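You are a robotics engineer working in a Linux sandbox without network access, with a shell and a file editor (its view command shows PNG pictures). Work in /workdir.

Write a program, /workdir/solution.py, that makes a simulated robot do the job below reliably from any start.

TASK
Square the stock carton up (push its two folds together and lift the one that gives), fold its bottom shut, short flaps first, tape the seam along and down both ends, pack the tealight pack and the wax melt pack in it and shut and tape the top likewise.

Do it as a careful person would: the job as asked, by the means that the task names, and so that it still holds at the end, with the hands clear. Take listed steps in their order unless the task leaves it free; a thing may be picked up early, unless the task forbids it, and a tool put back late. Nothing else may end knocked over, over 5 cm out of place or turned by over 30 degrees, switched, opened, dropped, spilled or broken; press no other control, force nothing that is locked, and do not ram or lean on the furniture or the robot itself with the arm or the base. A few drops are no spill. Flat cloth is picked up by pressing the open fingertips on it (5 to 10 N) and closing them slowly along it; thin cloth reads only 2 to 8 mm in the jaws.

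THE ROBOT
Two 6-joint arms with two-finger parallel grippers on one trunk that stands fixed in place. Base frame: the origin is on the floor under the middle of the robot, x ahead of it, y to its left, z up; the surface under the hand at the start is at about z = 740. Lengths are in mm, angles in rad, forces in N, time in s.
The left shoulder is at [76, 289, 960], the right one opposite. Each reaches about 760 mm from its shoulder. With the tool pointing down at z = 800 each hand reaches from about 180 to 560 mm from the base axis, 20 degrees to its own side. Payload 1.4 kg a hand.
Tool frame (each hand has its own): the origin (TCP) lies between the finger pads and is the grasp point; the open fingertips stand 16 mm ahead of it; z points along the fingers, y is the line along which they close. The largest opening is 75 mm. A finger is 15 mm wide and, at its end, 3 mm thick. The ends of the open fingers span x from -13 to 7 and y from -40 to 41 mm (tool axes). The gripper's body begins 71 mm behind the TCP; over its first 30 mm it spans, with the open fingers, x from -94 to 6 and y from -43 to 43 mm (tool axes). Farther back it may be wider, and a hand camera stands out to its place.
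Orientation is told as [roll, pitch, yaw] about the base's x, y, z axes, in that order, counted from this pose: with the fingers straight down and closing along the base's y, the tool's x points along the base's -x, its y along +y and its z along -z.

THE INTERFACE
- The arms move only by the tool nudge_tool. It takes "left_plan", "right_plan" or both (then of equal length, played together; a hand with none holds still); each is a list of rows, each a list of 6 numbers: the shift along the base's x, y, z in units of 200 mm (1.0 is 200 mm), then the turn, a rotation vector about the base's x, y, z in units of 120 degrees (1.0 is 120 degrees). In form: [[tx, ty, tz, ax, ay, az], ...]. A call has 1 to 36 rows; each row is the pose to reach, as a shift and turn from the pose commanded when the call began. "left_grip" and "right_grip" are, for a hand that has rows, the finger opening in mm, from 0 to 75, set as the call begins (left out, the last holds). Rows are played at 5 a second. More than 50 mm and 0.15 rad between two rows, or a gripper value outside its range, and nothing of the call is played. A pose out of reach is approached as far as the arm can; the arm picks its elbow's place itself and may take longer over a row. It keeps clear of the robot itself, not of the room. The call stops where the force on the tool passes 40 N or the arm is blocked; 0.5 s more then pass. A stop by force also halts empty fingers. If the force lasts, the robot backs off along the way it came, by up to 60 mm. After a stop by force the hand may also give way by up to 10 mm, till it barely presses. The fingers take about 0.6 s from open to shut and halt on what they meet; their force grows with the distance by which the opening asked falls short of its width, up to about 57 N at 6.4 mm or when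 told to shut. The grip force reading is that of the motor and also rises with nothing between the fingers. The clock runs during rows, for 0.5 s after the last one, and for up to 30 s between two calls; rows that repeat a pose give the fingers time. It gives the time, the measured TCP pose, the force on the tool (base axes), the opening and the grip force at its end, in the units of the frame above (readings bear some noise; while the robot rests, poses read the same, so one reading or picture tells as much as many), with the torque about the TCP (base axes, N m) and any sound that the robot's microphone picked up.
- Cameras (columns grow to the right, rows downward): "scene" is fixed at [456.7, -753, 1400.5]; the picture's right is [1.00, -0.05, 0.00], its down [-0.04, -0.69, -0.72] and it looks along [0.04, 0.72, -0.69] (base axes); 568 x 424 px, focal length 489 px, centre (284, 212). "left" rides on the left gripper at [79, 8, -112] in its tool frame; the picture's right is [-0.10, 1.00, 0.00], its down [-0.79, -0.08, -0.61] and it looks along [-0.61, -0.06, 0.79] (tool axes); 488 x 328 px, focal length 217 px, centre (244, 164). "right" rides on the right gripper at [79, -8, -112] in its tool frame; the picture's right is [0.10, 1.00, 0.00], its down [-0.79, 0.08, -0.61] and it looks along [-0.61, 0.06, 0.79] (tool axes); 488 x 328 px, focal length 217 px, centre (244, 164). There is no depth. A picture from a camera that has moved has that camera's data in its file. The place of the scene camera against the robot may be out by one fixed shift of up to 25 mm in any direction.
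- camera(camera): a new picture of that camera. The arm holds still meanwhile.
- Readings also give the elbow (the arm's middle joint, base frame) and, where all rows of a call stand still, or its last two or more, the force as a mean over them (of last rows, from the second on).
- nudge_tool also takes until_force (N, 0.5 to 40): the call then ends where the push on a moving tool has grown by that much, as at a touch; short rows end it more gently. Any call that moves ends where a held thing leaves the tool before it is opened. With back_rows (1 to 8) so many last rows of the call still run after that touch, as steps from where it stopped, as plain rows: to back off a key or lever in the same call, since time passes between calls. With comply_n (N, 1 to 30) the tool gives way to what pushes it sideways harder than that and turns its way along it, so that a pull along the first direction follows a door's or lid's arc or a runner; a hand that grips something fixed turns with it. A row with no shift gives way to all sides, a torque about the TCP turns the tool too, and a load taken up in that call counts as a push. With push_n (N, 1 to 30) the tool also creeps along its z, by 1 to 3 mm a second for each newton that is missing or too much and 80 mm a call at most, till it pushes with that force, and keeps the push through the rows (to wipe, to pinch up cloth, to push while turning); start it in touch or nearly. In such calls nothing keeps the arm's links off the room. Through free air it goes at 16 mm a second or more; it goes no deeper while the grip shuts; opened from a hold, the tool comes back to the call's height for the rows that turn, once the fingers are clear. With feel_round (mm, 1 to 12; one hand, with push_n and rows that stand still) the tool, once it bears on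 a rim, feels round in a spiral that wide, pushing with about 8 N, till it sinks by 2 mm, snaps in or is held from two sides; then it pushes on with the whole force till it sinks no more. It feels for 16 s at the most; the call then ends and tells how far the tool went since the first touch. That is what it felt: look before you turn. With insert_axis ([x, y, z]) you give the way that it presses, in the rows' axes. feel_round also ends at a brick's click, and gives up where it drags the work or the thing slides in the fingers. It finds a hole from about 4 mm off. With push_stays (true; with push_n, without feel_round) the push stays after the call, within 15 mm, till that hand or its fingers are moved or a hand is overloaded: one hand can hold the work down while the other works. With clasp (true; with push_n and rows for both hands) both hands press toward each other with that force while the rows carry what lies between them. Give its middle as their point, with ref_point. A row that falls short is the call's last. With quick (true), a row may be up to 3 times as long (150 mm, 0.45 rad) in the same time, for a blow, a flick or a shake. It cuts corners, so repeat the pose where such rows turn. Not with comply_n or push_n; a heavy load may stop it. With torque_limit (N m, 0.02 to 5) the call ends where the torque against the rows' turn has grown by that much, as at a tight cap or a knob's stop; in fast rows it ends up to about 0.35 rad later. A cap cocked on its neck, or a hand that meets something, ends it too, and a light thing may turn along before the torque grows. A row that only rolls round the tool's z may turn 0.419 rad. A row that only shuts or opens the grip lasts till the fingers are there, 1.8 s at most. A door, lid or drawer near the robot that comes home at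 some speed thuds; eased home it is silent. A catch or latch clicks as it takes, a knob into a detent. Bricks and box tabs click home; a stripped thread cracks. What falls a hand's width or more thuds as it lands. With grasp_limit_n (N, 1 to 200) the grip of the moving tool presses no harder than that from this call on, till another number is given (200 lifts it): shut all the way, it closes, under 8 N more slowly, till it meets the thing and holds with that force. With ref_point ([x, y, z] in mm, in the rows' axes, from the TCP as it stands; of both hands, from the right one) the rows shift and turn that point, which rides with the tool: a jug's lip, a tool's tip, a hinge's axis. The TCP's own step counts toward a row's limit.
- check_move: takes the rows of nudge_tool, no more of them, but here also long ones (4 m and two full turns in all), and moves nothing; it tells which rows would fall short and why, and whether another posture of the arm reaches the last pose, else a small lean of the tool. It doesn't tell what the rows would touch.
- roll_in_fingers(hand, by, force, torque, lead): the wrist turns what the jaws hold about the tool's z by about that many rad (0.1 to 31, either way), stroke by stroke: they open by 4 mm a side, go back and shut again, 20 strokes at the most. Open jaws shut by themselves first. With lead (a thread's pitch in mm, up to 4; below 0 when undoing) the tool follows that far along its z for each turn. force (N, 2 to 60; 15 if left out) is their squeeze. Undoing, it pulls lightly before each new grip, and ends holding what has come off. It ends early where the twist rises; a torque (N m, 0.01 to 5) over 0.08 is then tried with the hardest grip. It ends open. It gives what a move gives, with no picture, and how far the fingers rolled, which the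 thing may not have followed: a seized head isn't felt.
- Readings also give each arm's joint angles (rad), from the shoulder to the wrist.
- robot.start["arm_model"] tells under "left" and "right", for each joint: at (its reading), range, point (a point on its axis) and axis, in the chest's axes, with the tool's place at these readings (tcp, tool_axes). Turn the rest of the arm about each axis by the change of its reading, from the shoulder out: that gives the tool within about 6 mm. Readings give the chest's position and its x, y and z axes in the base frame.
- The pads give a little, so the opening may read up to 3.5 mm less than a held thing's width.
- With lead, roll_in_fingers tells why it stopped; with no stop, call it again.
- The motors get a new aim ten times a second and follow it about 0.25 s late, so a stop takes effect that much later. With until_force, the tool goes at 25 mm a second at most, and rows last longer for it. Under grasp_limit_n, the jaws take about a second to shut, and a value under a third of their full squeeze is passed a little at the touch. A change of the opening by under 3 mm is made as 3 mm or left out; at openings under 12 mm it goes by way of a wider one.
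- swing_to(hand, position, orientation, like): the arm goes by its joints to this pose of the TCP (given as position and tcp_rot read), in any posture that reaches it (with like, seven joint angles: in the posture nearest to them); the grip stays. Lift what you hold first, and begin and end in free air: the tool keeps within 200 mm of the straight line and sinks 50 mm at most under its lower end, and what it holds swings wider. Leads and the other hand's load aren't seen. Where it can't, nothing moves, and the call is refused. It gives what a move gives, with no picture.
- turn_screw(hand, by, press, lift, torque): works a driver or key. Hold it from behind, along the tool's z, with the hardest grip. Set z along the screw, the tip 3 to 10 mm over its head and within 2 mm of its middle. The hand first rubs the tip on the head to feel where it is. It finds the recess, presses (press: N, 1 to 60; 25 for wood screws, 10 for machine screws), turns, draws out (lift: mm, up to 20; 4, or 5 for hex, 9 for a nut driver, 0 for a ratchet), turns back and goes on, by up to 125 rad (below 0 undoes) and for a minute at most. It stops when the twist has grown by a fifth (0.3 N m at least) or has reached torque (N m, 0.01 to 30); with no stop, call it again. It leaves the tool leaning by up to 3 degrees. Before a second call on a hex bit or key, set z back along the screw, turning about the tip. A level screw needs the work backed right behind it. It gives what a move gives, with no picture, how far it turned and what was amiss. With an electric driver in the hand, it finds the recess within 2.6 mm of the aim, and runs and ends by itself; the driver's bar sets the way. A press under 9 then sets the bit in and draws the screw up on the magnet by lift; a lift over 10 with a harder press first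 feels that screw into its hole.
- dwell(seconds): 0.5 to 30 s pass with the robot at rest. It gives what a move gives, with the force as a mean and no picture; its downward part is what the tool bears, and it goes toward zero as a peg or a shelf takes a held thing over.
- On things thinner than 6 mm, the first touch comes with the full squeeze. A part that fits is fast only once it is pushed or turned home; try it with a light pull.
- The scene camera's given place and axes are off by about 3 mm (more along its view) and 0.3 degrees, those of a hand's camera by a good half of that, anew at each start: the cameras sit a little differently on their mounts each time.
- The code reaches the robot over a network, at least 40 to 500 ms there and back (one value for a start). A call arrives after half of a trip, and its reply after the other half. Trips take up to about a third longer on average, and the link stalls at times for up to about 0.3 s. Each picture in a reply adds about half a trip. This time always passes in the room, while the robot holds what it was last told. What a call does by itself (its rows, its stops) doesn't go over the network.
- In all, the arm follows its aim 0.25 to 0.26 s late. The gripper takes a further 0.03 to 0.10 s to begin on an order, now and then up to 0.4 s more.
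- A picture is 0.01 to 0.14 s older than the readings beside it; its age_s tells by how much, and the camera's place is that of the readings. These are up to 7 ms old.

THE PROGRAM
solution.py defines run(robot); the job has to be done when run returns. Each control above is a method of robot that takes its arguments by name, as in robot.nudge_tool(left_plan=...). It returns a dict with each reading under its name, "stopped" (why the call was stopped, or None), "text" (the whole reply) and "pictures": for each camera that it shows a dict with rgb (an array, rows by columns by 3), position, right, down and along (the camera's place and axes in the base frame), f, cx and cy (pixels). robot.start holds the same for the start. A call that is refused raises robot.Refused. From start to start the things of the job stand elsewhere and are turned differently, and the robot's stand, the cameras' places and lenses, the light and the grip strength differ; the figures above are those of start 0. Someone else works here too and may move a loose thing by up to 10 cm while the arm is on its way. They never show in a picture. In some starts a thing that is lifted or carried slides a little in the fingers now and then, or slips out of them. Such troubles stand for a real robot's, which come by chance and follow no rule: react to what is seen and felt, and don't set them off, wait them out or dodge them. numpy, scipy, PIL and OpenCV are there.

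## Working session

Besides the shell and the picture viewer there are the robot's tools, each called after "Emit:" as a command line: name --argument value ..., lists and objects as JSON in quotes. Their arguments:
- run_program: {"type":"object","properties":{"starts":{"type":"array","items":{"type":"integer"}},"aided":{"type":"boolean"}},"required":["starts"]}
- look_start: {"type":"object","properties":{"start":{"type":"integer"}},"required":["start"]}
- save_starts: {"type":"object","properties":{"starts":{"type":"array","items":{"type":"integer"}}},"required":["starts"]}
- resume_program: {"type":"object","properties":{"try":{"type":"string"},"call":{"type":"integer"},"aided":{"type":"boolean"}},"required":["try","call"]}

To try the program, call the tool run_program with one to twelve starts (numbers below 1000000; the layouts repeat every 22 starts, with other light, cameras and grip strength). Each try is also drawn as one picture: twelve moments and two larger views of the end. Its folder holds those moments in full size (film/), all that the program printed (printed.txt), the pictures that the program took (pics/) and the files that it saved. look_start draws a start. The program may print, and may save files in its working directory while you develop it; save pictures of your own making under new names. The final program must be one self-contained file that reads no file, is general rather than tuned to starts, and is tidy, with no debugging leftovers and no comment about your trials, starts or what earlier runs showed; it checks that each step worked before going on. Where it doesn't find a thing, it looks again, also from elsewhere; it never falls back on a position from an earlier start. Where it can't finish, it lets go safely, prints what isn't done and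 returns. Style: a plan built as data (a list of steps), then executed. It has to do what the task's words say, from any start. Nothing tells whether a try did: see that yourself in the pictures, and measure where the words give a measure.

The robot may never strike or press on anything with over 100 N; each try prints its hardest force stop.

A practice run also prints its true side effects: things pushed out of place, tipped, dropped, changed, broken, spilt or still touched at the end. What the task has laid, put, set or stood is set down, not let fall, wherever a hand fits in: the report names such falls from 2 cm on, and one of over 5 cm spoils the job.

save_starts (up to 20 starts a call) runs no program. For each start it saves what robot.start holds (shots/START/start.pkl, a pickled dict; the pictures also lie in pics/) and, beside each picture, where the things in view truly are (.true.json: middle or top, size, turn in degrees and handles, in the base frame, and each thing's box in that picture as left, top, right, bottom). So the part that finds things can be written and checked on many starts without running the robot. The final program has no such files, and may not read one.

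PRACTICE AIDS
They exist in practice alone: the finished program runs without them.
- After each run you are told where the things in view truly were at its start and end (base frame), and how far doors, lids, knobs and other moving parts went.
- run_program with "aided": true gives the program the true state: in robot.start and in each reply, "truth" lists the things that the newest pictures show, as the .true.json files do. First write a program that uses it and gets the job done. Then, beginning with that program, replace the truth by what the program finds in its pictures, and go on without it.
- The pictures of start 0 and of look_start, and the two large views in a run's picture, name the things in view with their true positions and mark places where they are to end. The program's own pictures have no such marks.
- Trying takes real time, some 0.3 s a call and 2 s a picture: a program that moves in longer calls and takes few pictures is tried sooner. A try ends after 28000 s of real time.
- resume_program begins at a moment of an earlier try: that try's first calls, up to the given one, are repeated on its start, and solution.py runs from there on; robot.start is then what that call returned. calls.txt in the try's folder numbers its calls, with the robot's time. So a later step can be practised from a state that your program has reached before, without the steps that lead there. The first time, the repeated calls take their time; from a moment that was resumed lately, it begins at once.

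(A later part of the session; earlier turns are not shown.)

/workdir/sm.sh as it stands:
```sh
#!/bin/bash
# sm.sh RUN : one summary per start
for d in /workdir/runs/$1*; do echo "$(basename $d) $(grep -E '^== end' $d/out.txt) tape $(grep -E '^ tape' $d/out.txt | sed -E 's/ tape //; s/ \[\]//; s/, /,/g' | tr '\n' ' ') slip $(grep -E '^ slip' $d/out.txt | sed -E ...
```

Emit:
run_program --starts '[236,244,245,246,247,248,249,250,251,252,253,254]' --aided true

```text
start 236: the program ran to its end; ended at 843 s after 416 calls; force stops 0; side effects: none; picture: runs/087_start236/film.png
truly, at the start (base frame, mm): tealight pack middle [560.0, 274.0, 760.0], turned -148.0 degrees; stock carton inside top [394.0, -54.0, 823.0], turned -77.0 degrees; wax melt pack middle [542.0, 145.0, 758.0], turned 109.0 degrees; blue tape gun middle [502.0, -491.0, 769.0], turned 10.0 degrees; stock carton back bottom flap middle [384.0, -221.0, 751.0], turned to 0.0 degrees (shut 90.0, open 0.0); stock carton right wall middle [479.0, -230.0, 745.0], turned to 2.0 degrees (shut 90.0, open 0.0); stock carton back wall middle [473.0, -201.0, 751.0], turned to 178.0 degrees (shut 90.0, open 0.0); stock carton right top flap middle [565.0, -211.0, 745.0], turned to -0.0 degrees (shut 90.0, open 0.0)
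truly, at the end (base frame, mm): stock carton middle [551.0, -29.0, 792.0], turned -88.0 degrees; stock carton right top flap middle [470.0, -106.0, 836.0], turned to 94.4 degrees (shut 90.0, open 0.0); stock carton right wall middle [473.0, -146.0, 792.0], turned to 87.6 degrees (shut 90.0, open 0.0); stock carton back top flap middle [429.0, -39.0, 843.0], turned to 90.2 degrees (shut 90.0, open 0.0); stock carton back wall middle [388.0, -41.0, 792.0], turned to 92.4 degrees (shut 90.0, open 0.0); stock carton left wall middle [466.0, 77.0, 792.0], turned to 87.6 degrees (shut 90.0, open 0.0); stock carton left top flap middle [469.0, 37.0, 839.0], turned to 90.0 degrees (shut 90.0, open 0.0); blue tape gun middle [503.0, -495.0, 769.0], turned 9.0 degrees; stock carton front top flap middle [511.0, -30.0, 843.0], turned to 90.3 degrees (shut 90.0, open 0.0)
truly, parts that move: stock carton back bottom flap turns from 90 (shut) to 0 (open) degrees: 0 at the start, 0 to 90.5 on the way, 90 at the end; stock carton right wall turns from 90 (shut) to 0 (open) degrees: 2 at the start, 2 to 135 on the way, 87.6 at the end; stock carton back wall turns from 90 (shut) to 0 (open) degrees: 178 at the start, 45 to 178 on the way, 92.4 at the end; stock carton right top flap turns from 90 (shut) to 0 (open) degrees: -0 at the start, -17.2 to 155.2 on the way, 94.4 at the end; stock carton left wall turns from 90 (shut) to 0 (open) degrees: 2 at the start, 2 to 135 on the way, 87.6 at the end; stock carton left top flap turns from 90 (shut) to 0 (open) degrees: 0 at the start, -18.4 to 114.1 on the way, 90 at the end; stock carton left bottom flap turns from 90 (shut) to 0 (open) degrees: 0 at the start, -1.9 to 159.8 on the way, 89.7 at the end; stock carton front top flap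 turns from 90 (shut) to 0 (open) degrees: 0 at the start, -0.2 to 90.3 on the way, 90.3 at the end

start 244: the program ran to its end; ended at 901 s after 456 calls; force stops 0; side effects: none; picture: runs/087_start244/film.png
truly, at the start (base frame, mm): stock carton middle [495.0, -125.0, 742.0], turned -59.0 degrees; tealight pack middle [393.0, 104.0, 760.0], turned -40.0 degrees; stock carton inside top [457.0, -148.0, 823.0], turned -59.0 degrees; wax melt pack middle [697.0, 109.0, 758.0], turned -178.0 degrees; stock carton front bottom flap middle [417.0, -173.0, 742.0], turned to 0.0 degrees (shut 90.0, open 0.0); stock carton left bottom flap middle [405.0, -145.0, 748.0], turned to 0.0 degrees (shut 90.0, open 0.0); stock carton back bottom flap middle [499.0, -310.0, 751.0], turned to 0.0 degrees (shut 90.0, open 0.0); stock carton left wall middle [479.0, -100.0, 748.0], turned to 2.0 degrees (shut 90.0, open 0.0); stock carton back wall middle [577.0, -262.0, 751.0], turned to 178.0 degrees (shut 90.0, open 0.0); stock carton left top flap middle [554.0, -54.0, 748.0], turned to 0.0 degrees (shut 90.0, open 0.0); stock carton front top flap middle [573.0, -78.0, 742.0], turned to 0.0 degrees (shut 90.0, open 0.0); stock carton back top flap middle [656.0, -215.0, 751.0], turned to 0.0 degrees (shut 90.0, open 0.0); blue tape gun middle [502.0, -541.0, 769.0], turned 10.0 degrees
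truly, at the end (base frame, mm): stock carton middle [545.0, -34.0, 792.0], turned -89.0 degrees; stock carton right top flap middle [462.0, -109.0, 836.0], turned to 94.5 degrees (shut 90.0, open 0.0); stock carton right wall middle [464.0, -150.0, 792.0], turned to 87.6 degrees (shut 90.0, open 0.0); stock carton back top flap middle [422.0, -42.0, 843.0], turned to 90.3 degrees (shut 90.0, open 0.0); stock carton left wall middle [462.0, 74.0, 792.0], turned to 87.6 degrees (shut 90.0, open 0.0); stock carton left top flap middle [464.0, 33.0, 839.0], turned to 90.0 degrees (shut 90.0, open 0.0); stock carton back wall middle [381.0, -42.0, 792.0], turned to 92.4 degrees (shut 90.0, open 0.0); stock carton front top flap middle [504.0, -34.0, 843.0], turned to 90.3 degrees (shut 90.0, open 0.0); blue tape gun middle [502.0, -544.0, 769.0], turned 9.0 degrees
truly, parts that move: stock carton front bottom flap turns from 90 (shut) to 0 (open) degrees: 0 at the start, -1.5 to 90.5 on the way, 90 at the end; stock carton left bottom flap turns from 90 (shut) to 0 (open) degrees: 0 at the start, -0.7 to 158.9 on the way, 89.7 at the end; stock carton back bottom flap turns from 90 (shut) to 0 (open) degrees: 0 at the start, 0 to 90.6 on the way, 90 at the end; stock carton left wall turns from 90 (shut) to 0 (open) degrees: 2 at the start, 2 to 135 on the way, 87.6 at the end; stock carton back wall turns from 90 (shut) to 0 (open) degrees: 178 at the start, 45 to 178 on the way, 92.4 at the end; stock carton left top flap turns from 90 (shut) to 0 (open) degrees: 0 at the start, -17.3 to 120.3 on the way, 90 at the end; stock carton front top flap turns from 90 (shut) to 0 (open) degrees: 0 at the start, 0 to 90.3 on the way, 90.3 at the end; stock carton back top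 flap turns from 90 (shut) to 0 (open) degrees: 0 at the start, -1.9 to 90.4 on the way, 90.3 at the end

start 245: the program ran to its end; ended at 829 s after 425 calls; force stops 0; side effects: none; picture: runs/087_start245/film.png
truly, at the start (base frame, mm): stock carton middle [406.0, -32.0, 742.0], turned -77.0 degrees; tealight pack middle [532.0, 343.0, 760.0], turned 118.0 degrees; stock carton inside top [362.0, -42.0, 823.0], turned -77.0 degrees; wax melt pack middle [650.0, 89.0, 758.0], turned -68.0 degrees; stock carton front bottom flap middle [317.0, -52.0, 742.0], turned to 0.0 degrees (shut 90.0, open 0.0); stock carton left bottom flap middle [314.0, -22.0, 748.0], turned to 0.0 degrees (shut 90.0, open 0.0); stock carton back bottom flap middle [353.0, -208.0, 751.0], turned to 0.0 degrees (shut 90.0, open 0.0); stock carton left wall middle [399.0, -2.0, 748.0], turned to 2.0 degrees (shut 90.0, open 0.0); stock carton back wall middle [442.0, -187.0, 751.0], turned to 178.0 degrees (shut 90.0, open 0.0); stock carton right bottom flap middle [363.0, -237.0, 745.0], turned to -0.0 degrees (shut 90.0, open 0.0); stock carton right wall middle [449.0, -217.0, 745.0], turned to 2.0 degrees (shut 90.0, open 0.0); stock carton left top flap middle [484.0, 17.0, 748.0], turned to 0.0 degrees (shut 90.0, open 0.0); stock carton front top flap middle [495.0, -11.0, 742.0], turned to 0.0 degrees (shut 90.0, open 0.0); stock carton back top flap middle [531.0, -167.0, 751.0], turned to 0.0 degrees (shut 90.0, open 0.0); stock carton right top flap middle [534.0, -197.0, 745.0], turned to -0.0 degrees (shut 90.0, open 0.0); blue tape gun middle [502.0, -441.0, 769.0], turned 10.0 degrees
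truly, at the end (base frame, mm): stock carton middle [563.0, -34.0, 792.0], turned -92.0 degrees; stock carton right top flap middle [478.0, -106.0, 837.0], turned to 93.3 degrees (shut 90.0, open 0.0); stock carton right wall middle [479.0, -147.0, 792.0], turned to 87.6 degrees (shut 90.0, open 0.0); stock carton back top flap middle [440.0, -37.0, 843.0], turned to 90.2 degrees (shut 90.0, open 0.0); blue tape gun middle [505.0, -444.0, 769.0], turned 10.0 degrees; stock carton left wall middle [484.0, 77.0, 792.0], turned to 87.6 degrees (shut 90.0, open 0.0); stock carton left top flap middle [485.0, 36.0, 839.0], turned to 90.0 degrees (shut 90.0, open 0.0); stock carton back wall middle [400.0, -36.0, 792.0], turned to 92.4 degrees (shut 90.0, open 0.0); stock carton front top flap middle [523.0, -33.0, 843.0], turned to 90.3 degrees (shut 90.0, open 0.0)
truly, parts that move: stock carton front bottom flap turns from 90 (shut) to 0 (open) degrees: 0 at the start, -1.5 to 90.5 on the way, 90 at the end; stock carton left bottom flap turns from 90 (shut) to 0 (open) degrees: 0 at the start, -0.7 to 160.8 on the way, 89.7 at the end; stock carton back bottom flap turns from 90 (shut) to 0 (open) degrees: 0 at the start, 0 to 90.5 on the way, 90 at the end; stock carton left wall turns from 90 (shut) to 0 (open) degrees: 2 at the start, 2 to 135 on the way, 87.6 at the end; stock carton back wall turns from 90 (shut) to 0 (open) degrees: 178 at the start, 45 to 178 on the way, 92.4 at the end; stock carton right bottom flap turns from 90 (shut) to 0 (open) degrees: -0 at the start, -2.6 to 161.3 on the way, 89.7 at the end; stock carton right wall turns from 90 (shut) to 0 (open) degrees: 2 at the start, 2 to 135 on the way, 87.6 at the end; stock carton left top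 flap turns from 90 (shut) to 0 (open) degrees: 0 at the start, -18 to 115.6 on the way, 90 at the end

start 246: the program ran to its end; ended at 885 s after 451 calls; force stops 0; side effects: none; picture: runs/087_start246/film.png
truly, at the start (base frame, mm): stock carton middle [501.0, -134.0, 742.0], turned -87.0 degrees; tealight pack middle [589.0, 176.0, 760.0], turned -163.0 degrees; stock carton inside top [457.0, -137.0, 823.0], turned -87.0 degrees; wax melt pack middle [741.0, 151.0, 758.0], turned 85.0 degrees; stock carton front bottom flap middle [410.0, -140.0, 742.0], turned to 0.0 degrees (shut 90.0, open 0.0); stock carton back bottom flap middle [419.0, -299.0, 751.0], turned to 0.0 degrees (shut 90.0, open 0.0); stock carton left bottom flap middle [412.0, -109.0, 748.0], turned to 0.0 degrees (shut 90.0, open 0.0); stock carton back wall middle [510.0, -294.0, 751.0], turned to 178.0 degrees (shut 90.0, open 0.0); stock carton left wall middle [499.0, -104.0, 748.0], turned to 2.0 degrees (shut 90.0, open 0.0); stock carton left top flap middle [587.0, -99.0, 748.0], turned to 0.0 degrees (shut 90.0, open 0.0); stock carton front top flap middle [592.0, -129.0, 742.0], turned to 0.0 degrees (shut 90.0, open 0.0); stock carton back top flap middle [601.0, -289.0, 751.0], turned to 0.0 degrees (shut 90.0, open 0.0); blue tape gun middle [602.0, -491.0, 769.0], turned 10.0 degrees
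truly, at the end (base frame, mm): stock carton middle [557.0, -30.0, 792.0], turned -89.0 degrees; stock carton right top flap middle [475.0, -106.0, 836.0], turned to 94.3 degrees (shut 90.0, open 0.0); stock carton right wall middle [477.0, -146.0, 792.0], turned to 87.6 degrees (shut 90.0, open 0.0); stock carton back top flap middle [434.0, -38.0, 843.0], turned to 90.3 degrees (shut 90.0, open 0.0); stock carton left wall middle [473.0, 77.0, 792.0], turned to 87.6 degrees (shut 90.0, open 0.0); stock carton back wall middle [394.0, -39.0, 792.0], turned to 92.4 degrees (shut 90.0, open 0.0); stock carton left top flap middle [476.0, 37.0, 839.0], turned to 90.0 degrees (shut 90.0, open 0.0); stock carton front top flap middle [516.0, -30.0, 843.0], turned to 90.3 degrees (shut 90.0, open 0.0); blue tape gun middle [603.0, -497.0, 769.0], turned 10.0 degrees
truly, parts that move: stock carton front bottom flap turns from 90 (shut) to 0 (open) degrees: 0 at the start, -1.5 to 90.5 on the way, 90 at the end; stock carton back bottom flap turns from 90 (shut) to 0 (open) degrees: 0 at the start, 0 to 90.5 on the way, 90 at the end; stock carton left bottom flap turns from 90 (shut) to 0 (open) degrees: 0 at the start, -1.3 to 157.9 on the way, 89.7 at the end; stock carton back wall turns from 90 (shut) to 0 (open) degrees: 178 at the start, 45 to 178 on the way, 92.4 at the end; stock carton left wall turns from 90 (shut) to 0 (open) degrees: 2 at the start, 2 to 135 on the way, 87.6 at the end; stock carton left top flap turns from 90 (shut) to 0 (open) degrees: 0 at the start, -17.8 to 120.7 on the way, 90 at the end; stock carton front top flap turns from 90 (shut) to 0 (open) degrees: 0 at the start, -0.7 to 90.3 on the way, 90.3 at the end; stock carton back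 top flap turns from 90 (shut) to 0 (open) degrees: 0 at the start, -2.2 to 90.4 on the way, 90.3 at the end

start 247: the program ran to its end; ended at 926 s after 428 calls; force stops 0; side effects: none; picture: runs/087_start247/film.png
truly, at the start (base frame, mm): stock carton middle [526.0, -154.0, 742.0], turned -87.0 degrees; tealight pack middle [493.0, 261.0, 760.0], turned 87.0 degrees; stock carton inside top [481.0, -156.0, 823.0], turned -87.0 degrees; wax melt pack middle [638.0, 84.0, 758.0], turned -38.0 degrees; stock carton back bottom flap middle [442.0, -318.0, 751.0], turned to 0.0 degrees (shut 90.0, open 0.0); blue tape gun middle [552.0, -541.0, 769.0], turned 10.0 degrees; stock carton back wall middle [534.0, -313.0, 751.0], turned to 178.0 degrees (shut 90.0, open 0.0)
truly, at the end (base frame, mm): stock carton middle [564.0, -26.0, 792.0], turned -87.0 degrees; stock carton right top flap middle [484.0, -104.0, 836.0], turned to 94.1 degrees (shut 90.0, open 0.0); stock carton right wall middle [488.0, -145.0, 792.0], turned to 87.6 degrees (shut 90.0, open 0.0); stock carton back top flap middle [441.0, -38.0, 843.0], turned to 90.2 degrees (shut 90.0, open 0.0); stock carton left wall middle [477.0, 79.0, 792.0], turned to 87.6 degrees (shut 90.0, open 0.0); stock carton back wall middle [401.0, -40.0, 792.0], turned to 92.4 degrees (shut 90.0, open 0.0); stock carton left top flap middle [480.0, 38.0, 839.0], turned to 90.0 degrees (shut 90.0, open 0.0); stock carton front top flap middle [523.0, -28.0, 843.0], turned to 90.3 degrees (shut 90.0, open 0.0); blue tape gun middle [540.0, -542.0, 769.0], turned 10.0 degrees
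truly, parts that move: stock carton back bottom flap turns from 90 (shut) to 0 (open) degrees: 0 at the start, -0.7 to 90.6 on the way, 90 at the end; stock carton back wall turns from 90 (shut) to 0 (open) degrees: 178 at the start, 45 to 178 on the way, 92.4 at the end; stock carton front bottom flap turns from 90 (shut) to 0 (open) degrees: 0 at the start, -1.5 to 90.5 on the way, 90 at the end; stock carton back top flap turns from 90 (shut) to 0 (open) degrees: 0 at the start, -1.4 to 90.3 on the way, 90.2 at the end; stock carton left bottom flap turns from 90 (shut) to 0 (open) degrees: 0 at the start, -0.6 to 161.4 on the way, 89.7 at the end; stock carton left wall turns from 90 (shut) to 0 (open) degrees: 2 at the start, 2 to 135 on the way, 87.6 at the end; stock carton left top flap turns from 90 (shut) to 0 (open) degrees: 0 at the start, -17.9 to 119.4 on the way, 90 at the end; stock carton front top flap turns from 90 (shut) to 0 (open) degrees: 0 at the start, -0.3 to 90.3 on the way, 90.3 at the end

start 248: the program ran to its end; ended at 832 s after 440 calls; force stops 0; side effects: none; picture: runs/087_start248/film.png
truly, at the start (base frame, mm): tealight pack middle [497.0, 168.0, 760.0], turned -83.0 degrees; stock carton inside top [472.0, -166.0, 823.0], turned -99.0 degrees; wax melt pack middle [463.0, 28.0, 758.0], turned -127.0 degrees; stock carton front bottom flap middle [426.0, -158.0, 742.0], turned to 0.0 degrees (shut 90.0, open 0.0); stock carton left bottom flap middle [435.0, -129.0, 748.0], turned to 0.0 degrees (shut 90.0, open 0.0); stock carton back bottom flap middle [400.0, -316.0, 751.0], turned to 0.0 degrees (shut 90.0, open 0.0); stock carton left wall middle [521.0, -143.0, 748.0], turned to 2.0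 degrees (shut 90.0, open 0.0); stock carton back wall middle [490.0, -331.0, 751.0], turned to 178.0 degrees (shut 90.0, open 0.0); stock carton left top flap middle [608.0, -158.0, 748.0], turned to 0.0 degrees (shut 90.0, open 0.0); stock carton front top flap middle [607.0, -188.0, 742.0], turned to 0.0 degrees (shut 90.0, open 0.0); stock carton back top flap middle [581.0, -346.0, 751.0], turned to 0.0 degrees (shut 90.0, open 0.0)
truly, at the end (base frame, mm): stock carton middle [554.0, -32.0, 792.0], turned -89.0 degrees; stock carton right top flap middle [473.0, -108.0, 836.0], turned to 94.7 degrees (shut 90.0, open 0.0); stock carton right wall middle [475.0, -149.0, 792.0], turned to 87.6 degrees (shut 90.0, open 0.0); stock carton back top flap middle [432.0, -41.0, 843.0], turned to 90.2 degrees (shut 90.0, open 0.0); stock carton left wall middle [470.0, 75.0, 792.0], turned to 87.6 degrees (shut 90.0, open 0.0); stock carton back wall middle [391.0, -42.0, 792.0], turned to 92.4 degrees (shut 90.0, open 0.0); stock carton left top flap middle [472.0, 34.0, 839.0], turned to 90.0 degrees (shut 90.0, open 0.0); stock carton front top flap middle [514.0, -33.0, 843.0], turned to 90.3 degrees (shut 90.0, open 0.0); blue tape gun middle [552.0, -596.0, 769.0], turned 10.0 degrees
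truly, parts that move: stock carton front bottom flap turns from 90 (shut) to 0 (open) degrees: 0 at the start, -1.5 to 90.5 on the way, 90 at the end; stock carton left bottom flap turns from 90 (shut) to 0 (open) degrees: 0 at the start, -1.8 to 160.6 on the way, 89.7 at the end; stock carton back bottom flap turns from 90 (shut) to 0 (open) degrees: 0 at the start, 0 to 90.6 on the way, 90 at the end; stock carton left wall turns from 90 (shut) to 0 (open) degrees: 2 at the start, 2 to 135 on the way, 87.6 at the end; stock carton back wall turns from 90 (shut) to 0 (open) degrees: 178 at the start, 45 to 178 on the way, 92.4 at the end; stock carton left top flap turns from 90 (shut) to 0 (open) degrees: 0 at the start, -18.7 to 114.3 on the way, 90 at the end; stock carton front top flap turns from 90 (shut) to 0 (open) degrees: 0 at the start, -0.1 to 90.3 on the way, 90.3 at the end; stock carton back top flap turns from 90 (shut) to 0 (open) degrees: 0 at the start, -1 to 90.4 on the way, 90.2 at the end

start 249: the program ran to its end; ended at 967 s after 418 calls; force stops 0; side effects: none; picture: runs/087_start249/film.png
truly, at the start (base frame, mm): tealight pack middle [391.0, 160.0, 760.0], turned 0.0 degrees; stock carton inside top [477.0, -104.0, 823.0], turned -101.0 degrees; wax melt pack middle [543.0, 82.0, 758.0], turned -11.0 degrees; stock carton back bottom flap middle [400.0, -252.0, 751.0], turned to 0.0 degrees (shut 90.0, open 0.0); stock carton right bottom flap middle [399.0, -283.0, 745.0], turned to -0.0 degrees (shut 90.0, open 0.0); stock carton front bottom flap middle [431.0, -95.0, 742.0], turned to 0.0 degrees (shut 90.0, open 0.0); stock carton left bottom flap middle [440.0, -66.0, 748.0], turned to 0.0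 degrees (shut 90.0, open 0.0); stock carton back wall middle [490.0, -270.0, 751.0], turned to 178.0 degrees (shut 90.0, open 0.0); stock carton right wall middle [484.0, -299.0, 745.0], turned to 2.0 degrees (shut 90.0, open 0.0); stock carton left wall middle [526.0, -83.0, 748.0], turned to 2.0 degrees (shut 90.0, open 0.0); stock carton back top flap middle [580.0, -287.0, 751.0], turned to 0.0 degrees (shut 90.0, open 0.0); stock carton right top flap middle [570.0, -316.0, 745.0], turned to -0.0 degrees (shut 90.0, open 0.0); stock carton front top flap middle [610.0, -130.0, 742.0], turned to 0.0 degrees (shut 90.0, open 0.0); stock carton left top flap middle [612.0, -99.0, 748.0], turned to 0.0 degrees (shut 90.0, open 0.0)
truly, at the end (base frame, mm): stock carton middle [544.0, -27.0, 792.0], turned -84.0 degrees; stock carton right top flap middle [470.0, -107.0, 836.0], turned to 95.1 degrees (shut 90.0, open 0.0); stock carton right wall middle [475.0, -148.0, 792.0], turned to 89.3 degrees (shut 90.0, open 0.0); stock carton back top flap middle [422.0, -42.0, 843.0], turned to 90.2 degrees (shut 90.0, open 0.0); stock carton back wall middle [382.0, -46.0, 792.0], turned to 90.7 degrees (shut 90.0, open 0.0); stock carton left wall middle [451.0, 75.0, 792.0], turned to 89.3 degrees (shut 90.0, open 0.0); stock carton left top flap middle [456.0, 34.0, 839.0], turned to 90.0 degrees (shut 90.0, open 0.0); stock carton front top flap middle [504.0, -31.0, 843.0], turned to 90.3 degrees (shut 90.0, open 0.0); blue tape gun middle [504.0, -544.0, 769.0], turned 9.0 degrees
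truly, parts that move: stock carton back bottom flap turns from 90 (shut) to 0 (open) degrees: 0 at the start, -0.3 to 91 on the way, 90 at the end; stock carton right bottom flap turns from 90 (shut) to 0 (open) degrees: -0 at the start, -2.2 to 161.6 on the way, 92.6 at the end; stock carton front bottom flap turns from 90 (shut) to 0 (open) degrees: 0 at the start, -1.5 to 90.8 on the way, 90 at the end; stock carton left bottom flap turns from 90 (shut) to 0 (open) degrees: 0 at the start, -7.2 to 159.5 on the way, 89.7 at the end; stock carton back wall turns from 90 (shut) to 0 (open) degrees: 178 at the start, 45 to 178 on the way, 90.7 at the end; stock carton right wall turns from 90 (shut) to 0 (open) degrees: 2 at the start, 2 to 135 on the way, 89.3 at the end; stock carton left wall turns from 90 (shut) to 0 (open) degrees: 2 at the start, 2 to 135 on the way, 89.3 at the end; stock carton back top flap turns from 90 (shut) to 0 (open) degrees: 0 at the start, -1.8 to 90.3 on the way, 90.2 at the end

start 250: the program ran to its end; ended at 815 s after 428 calls; force stops 0; side effects: none; picture: runs/087_start250/film.png
truly, at the start (base frame, mm): stock carton middle [404.0, -184.0, 742.0], turned -83.0 degrees; tealight pack middle [505.0, 80.0, 760.0], turned -163.0 degrees; stock carton inside top [360.0, -189.0, 823.0], turned -83.0 degrees; wax melt pack middle [364.0, 87.0, 758.0], turned 104.0 degrees; stock carton front bottom flap middle [314.0, -195.0, 742.0], turned to 0.0 degrees (shut 90.0, open 0.0); stock carton left bottom flap middle [314.0, -165.0, 748.0], turned to 0.0 degrees (shut 90.0, open 0.0); stock carton back bottom flap middle [334.0, -354.0, 751.0], turned to 0.0 degrees (shut 90.0, open 0.0); stock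 carton left wall middle [400.0, -154.0, 748.0], turned to 2.0 degrees (shut 90.0, open 0.0); stock carton back wall middle [425.0, -342.0, 751.0], turned to 178.0 degrees (shut 90.0, open 0.0); stock carton left top flap middle [487.0, -143.0, 748.0], turned to 0.0 degrees (shut 90.0, open 0.0); stock carton front top flap middle [495.0, -172.0, 742.0], turned to 0.0 degrees (shut 90.0, open 0.0); stock carton back top flap middle [515.0, -331.0, 751.0], turned to 0.0 degrees (shut 90.0, open 0.0); blue tape gun middle [452.0, -541.0, 769.0], turned 10.0 degrees
truly, at the end (base frame, mm): stock carton middle [559.0, -27.0, 792.0], turned -89.0 degrees; stock carton right top flap middle [477.0, -103.0, 836.0], turned to 94.1 degrees (shut 90.0, open 0.0); stock carton right wall middle [480.0, -144.0, 792.0], turned to 87.6 degrees (shut 90.0, open 0.0); stock carton back top flap middle [436.0, -36.0, 843.0], turned to 90.2 degrees (shut 90.0, open 0.0); stock carton left wall middle [475.0, 80.0, 792.0], turned to 87.6 degrees (shut 90.0, open 0.0); stock carton left top flap middle [477.0, 39.0, 839.0], turned to 90.0 degrees (shut 90.0, open 0.0); stock carton back wall middle [396.0, -37.0, 792.0], turned to 92.4 degrees (shut 90.0, open 0.0); stock carton front top flap middle [518.0, -28.0, 843.0], turned to 90.3 degrees (shut 90.0, open 0.0); blue tape gun middle [450.0, -543.0, 769.0], turned 10.0 degrees
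truly, parts that move: stock carton front bottom flap turns from 90 (shut) to 0 (open) degrees: 0 at the start, -1.5 to 90.5 on the way, 90 at the end; stock carton left bottom flap turns from 90 (shut) to 0 (open) degrees: 0 at the start, -2.4 to 159.4 on the way, 89.7 at the end; stock carton back bottom flap turns from 90 (shut) to 0 (open) degrees: 0 at the start, 0 to 90.5 on the way, 90 at the end; stock carton left wall turns from 90 (shut) to 0 (open) degrees: 2 at the start, 2 to 135 on the way, 87.6 at the end; stock carton back wall turns from 90 (shut) to 0 (open) degrees: 178 at the start, 45 to 178 on the way, 92.4 at the end; stock carton left top flap turns from 90 (shut) to 0 (open) degrees: 0 at the start, -18 to 112 on the way, 90 at the end; stock carton front top flap turns from 90 (shut) to 0 (open) degrees: 0 at the start, -1.4 to 90.3 on the way, 90.3 at the end; stock carton back top flap turns from 90 (shut) to 0 (open) degrees: 0 at the start, -1.4 to 90.3 on the way, 90.2 at the end
Could not tape the bottom: stopped in row 26 (right hand): the held thing left the tool; the commanded pose is now the measured one

start 251: the program ran to its end; ended at 912 s after 433 calls; force stops 0; side effects: none; picture: runs/087_start251/film.png
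truly, at the start (base frame, mm): stock carton middle [473.0, -70.0, 742.0], turned -90.0 degrees; tealight pack middle [422.0, 255.0, 760.0], turned 95.0 degrees; stock carton inside top [428.0, -70.0, 823.0], turned -90.0 degrees; wax melt pack middle [617.0, 223.0, 758.0], turned -167.0 degrees; stock carton back bottom flap middle [382.0, -230.0, 751.0], turned to 0.0 degrees (shut 90.0, open 0.0); stock carton front bottom flap middle [382.0, -70.0, 742.0], turned to 0.0 degrees (shut 90.0, open 0.0); stock carton left bottom flap middle [386.0, -40.0, 748.0], turned to 0.0 degrees (shut 90.0, open 0.0); stock carton back wall middle [473.0, -230.0, 751.0], turned to 178.0 degrees (shut 90.0, open 0.0); stock carton left wall middle [473.0, -40.0, 748.0], turned to 2.0 degrees (shut 90.0, open 0.0); stock carton back top flap middle [564.0, -230.0, 751.0], turned to 0.0 degrees (shut 90.0, open 0.0); stock carton front top flap middle [564.0, -70.0, 742.0], turned to 0.0 degrees (shut 90.0, open 0.0); stock carton left top flap middle [560.0, -40.0, 748.0], turned to 0.0 degrees (shut 90.0, open 0.0); blue tape gun middle [502.0, -491.0, 769.0], turned 10.0 degrees
truly, at the end (base frame, mm): stock carton middle [553.0, -39.0, 792.0], turned -91.0 degrees; stock carton right top flap middle [469.0, -113.0, 837.0], turned to 93.3 degrees (shut 90.0, open 0.0); stock carton right wall middle [470.0, -153.0, 792.0], turned to 87.6 degrees (shut 90.0, open 0.0); stock carton back top flap middle [430.0, -44.0, 843.0], turned to 90.2 degrees (shut 90.0, open 0.0); stock carton left wall middle [472.0, 71.0, 792.0], turned to 87.6 degrees (shut 90.0, open 0.0); stock carton back wall middle [389.0, -44.0, 792.0], turned to 92.4 degrees (shut 90.0, open 0.0); stock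 carton left top flap middle [473.0, 30.0, 839.0], turned to 90.0 degrees (shut 90.0, open 0.0); blue tape gun middle [488.0, -488.0, 769.0], turned 10.0 degrees; stock carton front top flap middle [512.0, -39.0, 843.0], turned to 90.3 degrees (shut 90.0, open 0.0)
truly, parts that move: stock carton back bottom flap turns from 90 (shut) to 0 (open) degrees: 0 at the start, 0 to 90.6 on the way, 90 at the end; stock carton front bottom flap turns from 90 (shut) to 0 (open) degrees: 0 at the start, -1.5 to 90.4 on the way, 90 at the end; stock carton left bottom flap turns from 90 (shut) to 0 (open) degrees: 0 at the start, -1.1 to 170.3 on the way, 89.7 at the end; stock carton back wall turns from 90 (shut) to 0 (open) degrees: 178 at the start, 45 to 178 on the way, 92.4 at the end; stock carton left wall turns from 90 (shut) to 0 (open) degrees: 2 at the start, 2 to 135 on the way, 87.6 at the end; stock carton back top flap turns from 90 (shut) to 0 (open) degrees: 0 at the start, -2.1 to 90.3 on the way, 90.2 at the end; stock carton front top flap turns from 90 (shut) to 0 (open) degrees: 0 at the start, -0.4 to 90.3 on the way, 90.3 at the end; stock carton left top flap turns from 90 (shut) to 0 (open) degrees: 0 at the start, -18 to 113.6 on the way, 90 at the end
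Could not put the tape gun back: stopped in row 3 (right hand): the held thing left the tool; the commanded pose is now the measured one

start 252: the program ran to its end; ended at 1089 s after 477 calls; force stops 0; side effects: none; picture: runs/087_start252/film.png
truly, at the start (base frame, mm): stock carton middle [497.0, -201.0, 742.0], turned -78.0 degrees; tealight pack middle [418.0, 133.0, 760.0], turned 67.0 degrees; stock carton inside top [453.0, -210.0, 823.0], turned -78.0 degrees; wax melt pack middle [519.0, 56.0, 758.0], turned 108.0 degrees; stock carton left bottom flap middle [405.0, -190.0, 748.0], turned to 0.0 degrees (shut 90.0, open 0.0); stock carton front bottom flap middle [407.0, -220.0, 742.0], turned to 0.0 degrees (shut 90.0, open 0.0); stock carton back bottom flap middle [441.0, -377.0, 751.0], turned to 0.0 degrees (shut 90.0, open 0.0); stock carton left wall middle [490.0, -172.0, 748.0], turned to 2.0 degrees (shut 90.0, open 0.0); stock carton back wall middle [530.0, -357.0, 751.0], turned to 178.0 degrees (shut 90.0, open 0.0); stock carton left top flap middle [576.0, -153.0, 748.0], turned to 0.0 degrees (shut 90.0, open 0.0); stock carton front top flap middle [586.0, -182.0, 742.0], turned to 0.0 degrees (shut 90.0, open 0.0); stock carton back top flap middle [619.0, -338.0, 751.0], turned to 0.0 degrees (shut 90.0, open 0.0)
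truly, at the end (base frame, mm): stock carton middle [546.0, -38.0, 792.0], turned -92.0 degrees; stock carton right top flap middle [461.0, -111.0, 837.0], turned to 92.9 degrees (shut 90.0, open 0.0); stock carton right wall middle [461.0, -151.0, 792.0], turned to 87.6 degrees (shut 90.0, open 0.0); stock carton back top flap middle [423.0, -42.0, 843.0], turned to 90.3 degrees (shut 90.0, open 0.0); stock carton left wall middle [467.0, 72.0, 792.0], turned to 87.6 degrees (shut 90.0, open 0.0); stock carton left top flap middle [468.0, 32.0, 839.0], turned to 90.0 degrees (shut 90.0, open 0.0); stock carton back wall middle [383.0, -40.0, 792.0], turned to 92.4 degrees (shut 90.0, open 0.0); stock carton front top flap middle [506.0, -37.0, 843.0], turned to 90.3 degrees (shut 90.0, open 0.0); blue tape gun middle [497.0, -595.0, 769.0], turned 10.0 degrees
truly, parts that move: stock carton left bottom flap turns from 90 (shut) to 0 (open) degrees: 0 at the start, -0.5 to 159.2 on the way, 89.7 at the end; stock carton front bottom flap turns from 90 (shut) to 0 (open) degrees: 0 at the start, -1.5 to 90.5 on the way, 90 at the end; stock carton back bottom flap turns from 90 (shut) to 0 (open) degrees: 0 at the start, -0.1 to 90.7 on the way, 90 at the end; stock carton left wall turns from 90 (shut) to 0 (open) degrees: 2 at the start, 2 to 135 on the way, 87.6 at the end; stock carton back wall turns from 90 (shut) to 0 (open) degrees: 178 at the start, 45 to 178 on the way, 92.4 at the end; stock carton left top flap turns from 90 (shut) to 0 (open) degrees: 0 at the start, -17.7 to 120.5 on the way, 90 at the end; stock carton front top flap turns from 90 (shut) to 0 (open) degrees: 0 at the start, -0.1 to 90.3 on the way, 90.3 at the end; stock carton back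 top flap turns from 90 (shut) to 0 (open) degrees: 0 at the start, -1.7 to 90.4 on the way, 90.3 at the end
Could not tape the bottom: the roller doesn't get on top

start 253: the program ran to its end; ended at 869 s after 424 calls; force stops 0; side effects: none; picture: runs/087_start253/film.png
truly, at the start (base frame, mm): stock carton middle [535.0, -157.0, 742.0], turned -113.0 degrees; tealight pack middle [363.0, 115.0, 760.0], turned 99.0 degrees; stock carton inside top [494.0, -140.0, 823.0], turned -113.0 degrees; wax melt pack middle [600.0, 87.0, 758.0], turned -24.0 degrees; stock carton back bottom flap middle [389.0, -269.0, 751.0], turned to 0.0 degrees (shut 90.0, open 0.0); stock carton right bottom flap middle [381.0, -299.0, 745.0], turned to -0.0 degrees (shut 90.0, open 0.0); stock carton front bottom flap middle [451.0, -122.0, 742.0], turned to 0.0 degrees (shut 90.0, open 0.0); stock carton back wall middle [473.0, -305.0, 751.0], turned to 178.0 degrees (shut 90.0, open 0.0); stock carton left bottom flap middle [466.0, -96.0, 748.0], turned to 0.0 degrees (shut 90.0, open 0.0); stock carton right wall middle [462.0, -333.0, 745.0], turned to 2.0 degrees (shut 90.0, open 0.0); stock carton left wall middle [547.0, -129.0, 748.0], turned to 2.0 degrees (shut 90.0, open 0.0); stock carton back top flap middle [558.0, -340.0, 751.0], turned to 0.0 degrees (shut 90.0, open 0.0); stock carton right top flap middle [542.0, -366.0, 745.0], turned to -0.0 degrees (shut 90.0, open 0.0); stock carton front top flap middle [619.0, -192.0, 742.0], turned to 0.0 degrees (shut 90.0, open 0.0); stock carton left top flap middle [627.0, -163.0, 748.0], turned to 0.0 degrees (shut 90.0, open 0.0)
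truly, at the end (base frame, mm): stock carton middle [554.0, -37.0, 792.0], turned -95.0 degrees; stock carton right top flap middle [464.0, -103.0, 836.0], turned to 94.2 degrees (shut 90.0, open 0.0); stock carton right wall middle [462.0, -144.0, 792.0], turned to 87.6 degrees (shut 90.0, open 0.0); stock carton back top flap middle [431.0, -32.0, 843.0], turned to 90.3 degrees (shut 90.0, open 0.0); stock carton left wall middle [482.0, 79.0, 792.0], turned to 87.6 degrees (shut 90.0, open 0.0); stock carton left top flap middle [480.0, 38.0, 839.0], turned to 90.0 degrees (shut 90.0, open 0.0); stock carton back wall middle [390.0, -28.0, 792.0], turned to 92.4 degrees (shut 90.0, open 0.0); stock carton front top flap middle [513.0, -33.0, 843.0], turned to 90.3 degrees (shut 90.0, open 0.0)
truly, parts that move: stock carton back bottom flap turns from 90 (shut) to 0 (open) degrees: 0 at the start, 0 to 90.5 on the way, 90 at the end; stock carton right bottom flap turns from 90 (shut) to 0 (open) degrees: -0 at the start, -3.6 to 161.6 on the way, 89.7 at the end; stock carton front bottom flap turns from 90 (shut) to 0 (open) degrees: 0 at the start, -1.5 to 90.5 on the way, 90 at the end; stock carton back wall turns from 90 (shut) to 0 (open) degrees: 178 at the start, 45 to 178 on the way, 92.4 at the end; stock carton left bottom flap turns from 90 (shut) to 0 (open) degrees: 0 at the start, -1.4 to 159.2 on the way, 89.7 at the end; stock carton right wall turns from 90 (shut) to 0 (open) degrees: 2 at the start, 2 to 135 on the way, 87.6 at the end; stock carton left wall turns from 90 (shut) to 0 (open) degrees: 2 at the start, 2 to 135 on the way, 87.6 at the end; stock carton back top flap turns from 90 (shut) to 0 (open) degrees: 0 at the start, -1.4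 to 90.4 on the way, 90.3 at the end

start 254: the program ran to its end; ended at 891 s after 438 calls; force stops 0; side effects: none; picture: runs/087_start254/film.png
truly, at the start (base frame, mm): stock carton middle [501.0, 32.0, 742.0], turned -92.0 degrees; tealight pack middle [516.0, 253.0, 760.0], turned 102.0 degrees; stock carton inside top [456.0, 34.0, 823.0], turned -92.0 degrees; wax melt pack middle [708.0, 231.0, 758.0], turned -140.0 degrees; stock carton back bottom flap middle [403.0, -124.0, 751.0], turned to 0.0 degrees (shut 90.0, open 0.0); stock carton front bottom flap middle [409.0, 36.0, 742.0], turned to 0.0 degrees (shut 90.0, open 0.0); stock carton left bottom flap middle [415.0, 66.0, 748.0], turned to 0.0 degrees (shut 90.0, open 0.0); stock carton back wall middle [494.0, -128.0, 751.0], turned to 178.0 degrees (shut 90.0, open 0.0); stock carton left wall middle [502.0, 62.0, 748.0], turned to 2.0 degrees (shut 90.0, open 0.0); stock carton back top flap middle [586.0, -131.0, 751.0], turned to 0.0 degrees (shut 90.0, open 0.0); stock carton front top flap middle [592.0, 28.0, 742.0], turned to 0.0 degrees (shut 90.0, open 0.0); stock carton left top flap middle [589.0, 59.0, 748.0], turned to 0.0 degrees (shut 90.0, open 0.0)
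truly, at the end (base frame, mm): stock carton middle [564.0, -30.0, 792.0], turned -86.0 degrees; stock carton right top flap middle [487.0, -111.0, 836.0], turned to 93.9 degrees (shut 90.0, open 0.0); stock carton right wall middle [491.0, -151.0, 792.0], turned to 87.6 degrees (shut 90.0, open 0.0); stock carton back top flap middle [442.0, -46.0, 843.0], turned to 90.2 degrees (shut 90.0, open 0.0); stock carton back wall middle [402.0, -49.0, 792.0], turned to 92.4 degrees (shut 90.0, open 0.0); stock carton left wall middle [474.0, 72.0, 792.0], turned to 87.6 degrees (shut 90.0, open 0.0); stock carton left top flap middle [479.0, 31.0, 839.0], turned to 90.0 degrees (shut 90.0, open 0.0); stock carton front top flap middle [524.0, -34.0, 843.0], turned to 90.3 degrees (shut 90.0, open 0.0); blue tape gun middle [594.0, -447.0, 769.0], turned 9.0 degrees
truly, parts that move: stock carton back bottom flap turns from 90 (shut) to 0 (open) degrees: 0 at the start, -1.5 to 90.6 on the way, 90 at the end; stock carton front bottom flap turns from 90 (shut) to 0 (open) degrees: 0 at the start, -1.5 to 90.5 on the way, 90 at the end; stock carton left bottom flap turns from 90 (shut) to 0 (open) degrees: 0 at the start, -4.9 to 158.1 on the way, 89.7 at the end; stock carton back wall turns from 90 (shut) to 0 (open) degrees: 178 at the start, 45 to 178 on the way, 92.4 at the end; stock carton left wall turns from 90 (shut) to 0 (open) degrees: 2 at the start, 2 to 135 on the way, 87.6 at the end; stock carton back top flap turns from 90 (shut) to 0 (open) degrees: 0 at the start, -1.5 to 90.3 on the way, 90.2 at the end; stock carton front top flap turns from 90 (shut) to 0 (open) degrees: 0 at the start, -0.3 to 90.3 on the way, 90.3 at the end; stock carton left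 top flap turns from 90 (shut) to 0 (open) degrees: 0 at the start, -18.3 to 118.9 on the way, 90 at the end
```

```bash
cd /workdir && cp -r src src_087; ./sm.sh 087 | cut -c1-110; grep -n "PRINT" -B8 -A14 runs/087_start250/out.txt | cut -c1-210; echo; grep -n "PRINT" -B13 -A6 runs/087_start252/out.txt | cut -c1-230
```

```text
087_start236 == end call 416 real 1076 tape [1.0,1.0,1.0] [1.0,1.0,1.0]  slip (4,1,1).83 (7,2,4).90 (7,4,4).78
087_start244 == end call 456 real 1141 tape [1.0,1.0,1.0] [1.0,1.0,1.0]  slip (2,2,1).81 (3,-1,-2).76 (0,8,4).
087_start245 == end call 425 real 1045 tape [1.0,1.0,1.0] [1.0,1.0,1.0]  slip (1,-3,4).62 (1,1,3).88 (2,1,3).7
087_start246 == end call 451 real 1099 tape [1.0,1.0,1.0] [1.0,1.0,1.0]  slip (3,5,1).77 (3,4,-2).69 (2,9,0).7
087_start247 == end call 428 real 1107 tape [1.0,1.0,1.0] [1.0,1.0,1.0]  slip (3,3,1).83 (3,1,-1).75 (2,3,1).6
087_start248 == end call 440 real 1006 tape [1.0,1.0,1.0] [1.0,1.0,1.0]  slip (1,-2,7).54 (2,1,0).83 (3,2,0).6
087_start249 == end call 418 real 1135 tape [1.0,1.0,1.0] [1.0,1.0,1.0]  slip (3,4,0).81 (3,-0,-1).80 (2,2,-0)
087_start250 == end call 428 real 993 tape [1.0,1.0,1.0] [1.0,1.0,1.0]  slip (1,4,2).80 (1,1,-1).83 (2,-1,-0).
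  !! reach lay_gun:1132 right -0.06 [[-0.6, 1.24, 0.25, 1.6, 1.53, 1.84]]
  !! reach take_gun:1121 right -0.03 [[-0.6, 1.27, 0.25, 1.56, 1.53, 1.84]]
087_start251 == end call 433 real 1104 tape [1.0,1.0,1.0] [1.0,1.0,1.0]  slip (3,4,1).81 (2,0,-0).79 (1,2,1).7
087_start252 == end call 477 real 1307 tape [1.0,1.0,1.0] [1.0,1.0,1.0]  slip (3,3,1).81 (3,1,-1).72 (2,3,1).7
087_start253 == end call 424 real 1066 tape [1.0,1.0,1.0] [1.0,1.0,1.0]  slip (2,3,0).66 (3,2,-1).84 (3,3,-1).
087_start254 == end call 438 real 1051 tape [1.0,1.0,1.0] [1.0,1.0,1.0]  slip (-0,2,-0).80 (5,1,-1).81 (1,5,1)
172-  . draw_tape:1571 c184 t343 |R(263,81,1005) e(-20,15,-24) F(-4,3,-0) w21.8/57 read(125,-10,-55)57 true(126,3,-57)58 tilt90 box(495,-70)57 a88 96/97/90/90 heard: rip
173-  . draw_tape:1574 c185 t344 |R(281,70,1019) e(-11,6,-37) F(-2,1,-7) w21.8/57 read(126,-8,-62)48 true(125,3,-64)49 tilt89 box(495,-70)57 a88 96/97/90/90 
174-  . draw_tape:1574 c186 t346 |R(299,60,1036) e(-11,7,-41) F(-4,1,-10) w21.8/57 read(126,-6,-60)41 true(127,4,-63)41 tilt89 box(495,-70)57 a88 96/97/90/90 heard: snap
175-  . draw_tape:1577 c187 t349 |R(329,43,1164) e(1,3,-45) F(-1,0,-8) w21.8/57 |L(487,7,924) e(28,-34,112) F(-3,2,20) w0.0/44 read(189,3,39)11 true(191,6,36)11 tilt90 box(495,-70)57 a88 96/97/90/90 
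176-  . draw_tape:1579 c188 t354 |L(476,83,1013) e(-0,0,-0) F(-2,-2,-4) w0.0/44 read(189,3,39)11 true(191,5,36)11 tilt90 box(496,-69)57 a88 96/97/90/90 
177-  . carry_back:1605 c189 t355 |R(329,42,1196) e(2,2,-43) F(-3,-2,-10) w21.8/57 read(190,2,71)11 true(191,4,67)11 tilt90 
178-  . carry_back:1606 c190 t360 |R(677,-187,1186) e(7,-3,-35) F(-5,0,-6) w21.8/57 read(-170,-3,68)-6 true(-166,-8,65)-7 tilt90 
179-  . lay_gun:1132 c191 t366 |R(490,-534,919) e(0,0,0) F(1,0,1) w0.0/44 stopped in row 26 (right hand): the held thing left the tool; the commanded pose is now the measured one
180:PRINT Could not tape the bottom: stopped in row 26 (right hand): the held thing left the tool; the commanded pose is now the measured one
181-  . back_off:1628 c192 t367 |R(489,-534,917) e(-1,-1,-1) F(4,-2,0) w15.0/0 
182-  . back_off:1630 c193 t369 |R(472,-534,1034) e(-2,-1,-2) F(-6,6,-5) w15.0/0 
183-  . back_off:1628 c194 t370 |L(476,83,1013) e(1,0,1) F(-2,0,-4) w15.0/0 
184-  . see_carton:970 c195 t376 |L(386,69,1086) e(2,-0,3) F(3,-1,2) w15.0/0 |R(384,-207,1084) e(-1,2,-0) F(4,-0,2) w15.0/0 
185- carton #47 see_ q0.93 (486,-72,871) yaw 57 skew 2 (84,88,82,90) TRUE (496,-69,871) yaw 57 up (-0,-0,-100) a 88 top -0/1/1/-0 bot 96/97/90/90
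186-== 8 tape the bottom call 199 t377 real 447 cpu 17
187-  . clasp:1265 c200 t381 |L(340,24,1003) e(0,1,-1) F(4,-4,3) w0.0/44 |R(619,-177,996) e(-1,-2,-0) F(-14,3,-4) w0.0/44 
188- conf #49 q0.82 (0,-1,0,0,-1,-2,6,1) TRUE (496,-69,871) yaw 57 up (-0,-0,-100) a 88 top -0/1/1/-0 bot 96/97/90/90
189-  . clasp:1267 c203 t383 |L(381,-1,895) e(2,-1,0) F(-6,3,-0) w0.0/44 |R(582,-148,882) e(-1,3,-6) F(12,-2,-1) w0.0/44 
190-  . clasp:1268 c204 t385 |L(389,-3,897) e(-40,21,-38) F(-12,8,2) w0.0/44 |R(575,-147,884) e(38,-29,-4) F(3,-4,-1) w0.0/44 
191-  . turn_to:1283 c205 t389 |L(462,42,895) e(-0,33,-19) F(-7,9,-0) w0.0/43 |R(473,-196,896) e(16,-33,-10) F(6,-9,0) w0.0/44 
192-  . turn_to:1285 c206 t391 |L(464,72,887) e(-5,1,-6) F(4,-3,-0) w0.0/44 |R(470,-220,896) e(1,0,2) F(-5,2,-1) w0.0/44 
193-  . turn_to:1286 c207 t392 |L(427,99,992) e(1,1,-1) F(4,-0,1) w0.0/44 |R(428,-247,993) e(1,1,0) F(3,1,0) w0.0/44 
194-  . see_carton:970 c208 t395 |L(371,63,1084) e(-1,-1,0) F(-5,5,-6) w0.0/44 |R(372,-215,1083) e(0,-1,-1) F(-5,-1,-5) w0.0/44 

150-  . take_gun:1117 c167 t367 |R(393,-554,760) e(-4,0,-4) F(-5,4,1) w60.0/0 
151-  . take_gun:1117 c168 t368 |R(396,-557,761) e(-4,-1,-5) F(-4,4,0) w60.0/0 
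152-  . take_gun:1118 c169 t370 |R(396,-557,762) e(-4,-1,-4) F(-2,3,1) w21.7/54 
153-  . take_gun:1121 c170 t372 |R(396,-559,852) e(-8,-5,-13) F(-2,2,-7) w21.7/54 
154-  . seal:1610 c171 t380 |R(666,-181,1186) e(4,3,-35) F(-14,0,-11) w21.7/54 
155- slip #49 (3,1,-1) q0.72 TRUE centre (4,-4,6) handle (-90,-22,7) tilt 90
156-  . draw_tape:1541 c173 t382 |R(659,-177,1115) e(1,1,-36) F(14,-1,-0) w21.7/54 read(-146,2,1)-9 true(-141,4,-2)-9 tilt91 box(475,-77)57 a88 99/97/90/90 
157-  . draw_tape:1542 c174 t384 |R(656,-175,1072) e(-1,-1,-26) F(1,-0,-1) w21.7/54 read(-144,3,-43)-8 true(-137,3,-45)-9 tilt91 box(475,-77)57 a88 99/97/90/90 
158-  . draw_tape:1543 c175 t387 |R(633,-155,1053) e(28,-24,-7) F(2,-3,-4) w21.7/54 |L(422,-35,936) e(70,-66,98) F(-2,2,17) w44.8/0 read(-97,0,-56)-13 true(-126,2,-57)-13 tilt90 box(452,-61)58 a88 99/97/90/90 
159-  . draw_tape:1547 c176 t389 |R(612,-139,1072) e(28,-20,-14) F(10,-2,-3) w22.0/54 read(-67,-1,-35)-15 true(-124,-4,-38)-15 tilt89 box(428,-43)60 a88 99/97/90/90 heard: rip
160-  . draw_tape:1547 c177 t390 |R(611,-139,1097) e(28,-21,-16) F(4,-3,-7) w22.0/54 read(-67,-1,-10)-15 true(-124,-6,-13)-14 tilt89 box(428,-43)60 a88 99/97/90/90 heard: rip
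161-  . draw_tape:1548 c178 t394 |R(585,-128,1144) e(2,1,-37) F(7,-1,-1) w21.7/54 |L(413,-32,931) e(85,-81,101) F(1,-1,19) w44.8/0 read(-78,3,24)-3 true(-130,-7,22)-3 tilt91 box(428,-43)60 a88 99/97/90/90 
162-  . draw_tape:1549 c179 t397 |R(585,-133,1073) e(8,-9,-26) F(-3,-2,-2) w21.7/54 read(-70,-23,-43)-6 true(-124,-21,-46)-6 tilt83 box(428,-43)60 a88 99/97/90/90 
163:PRINT Could not tape the bottom: the roller doesn't get on top
164-  . carry_back:1605 c180 t400 |R(596,-171,1184) e(2,-3,-32) F(-11,0,-10) w21.7/54 read(-98,-51,69)-6 true(-148,-47,66)-7 tilt83 heard: snap
165-  . carry_back:1606 c181 t402 |R(667,-185,1182) e(5,-2,-39) F(-16,1,-11) w21.7/54 read(-166,-4,65)-6 true(-217,-14,62)-6 tilt90 
166-  . lay_gun:1132 c182 t409 |R(397,-556,872) e(-7,-3,-13) F(-0,0,-4) w21.7/54 
167- slip #50 (2,3,1) q0.71 TRUE centre (-2,4,-2) handle (-96,-14,-0) tilt 1
168-  . lay_gun:1136 c184 t413 |R(394,-559,762) e(-1,-4,2) F(-1,0,3) w21.7/54 
169-  . lay_gun:1137 c185 t415 |R(395,-559,762) e(-1,-4,2) F(-0,1,2) w59.7/0 
```

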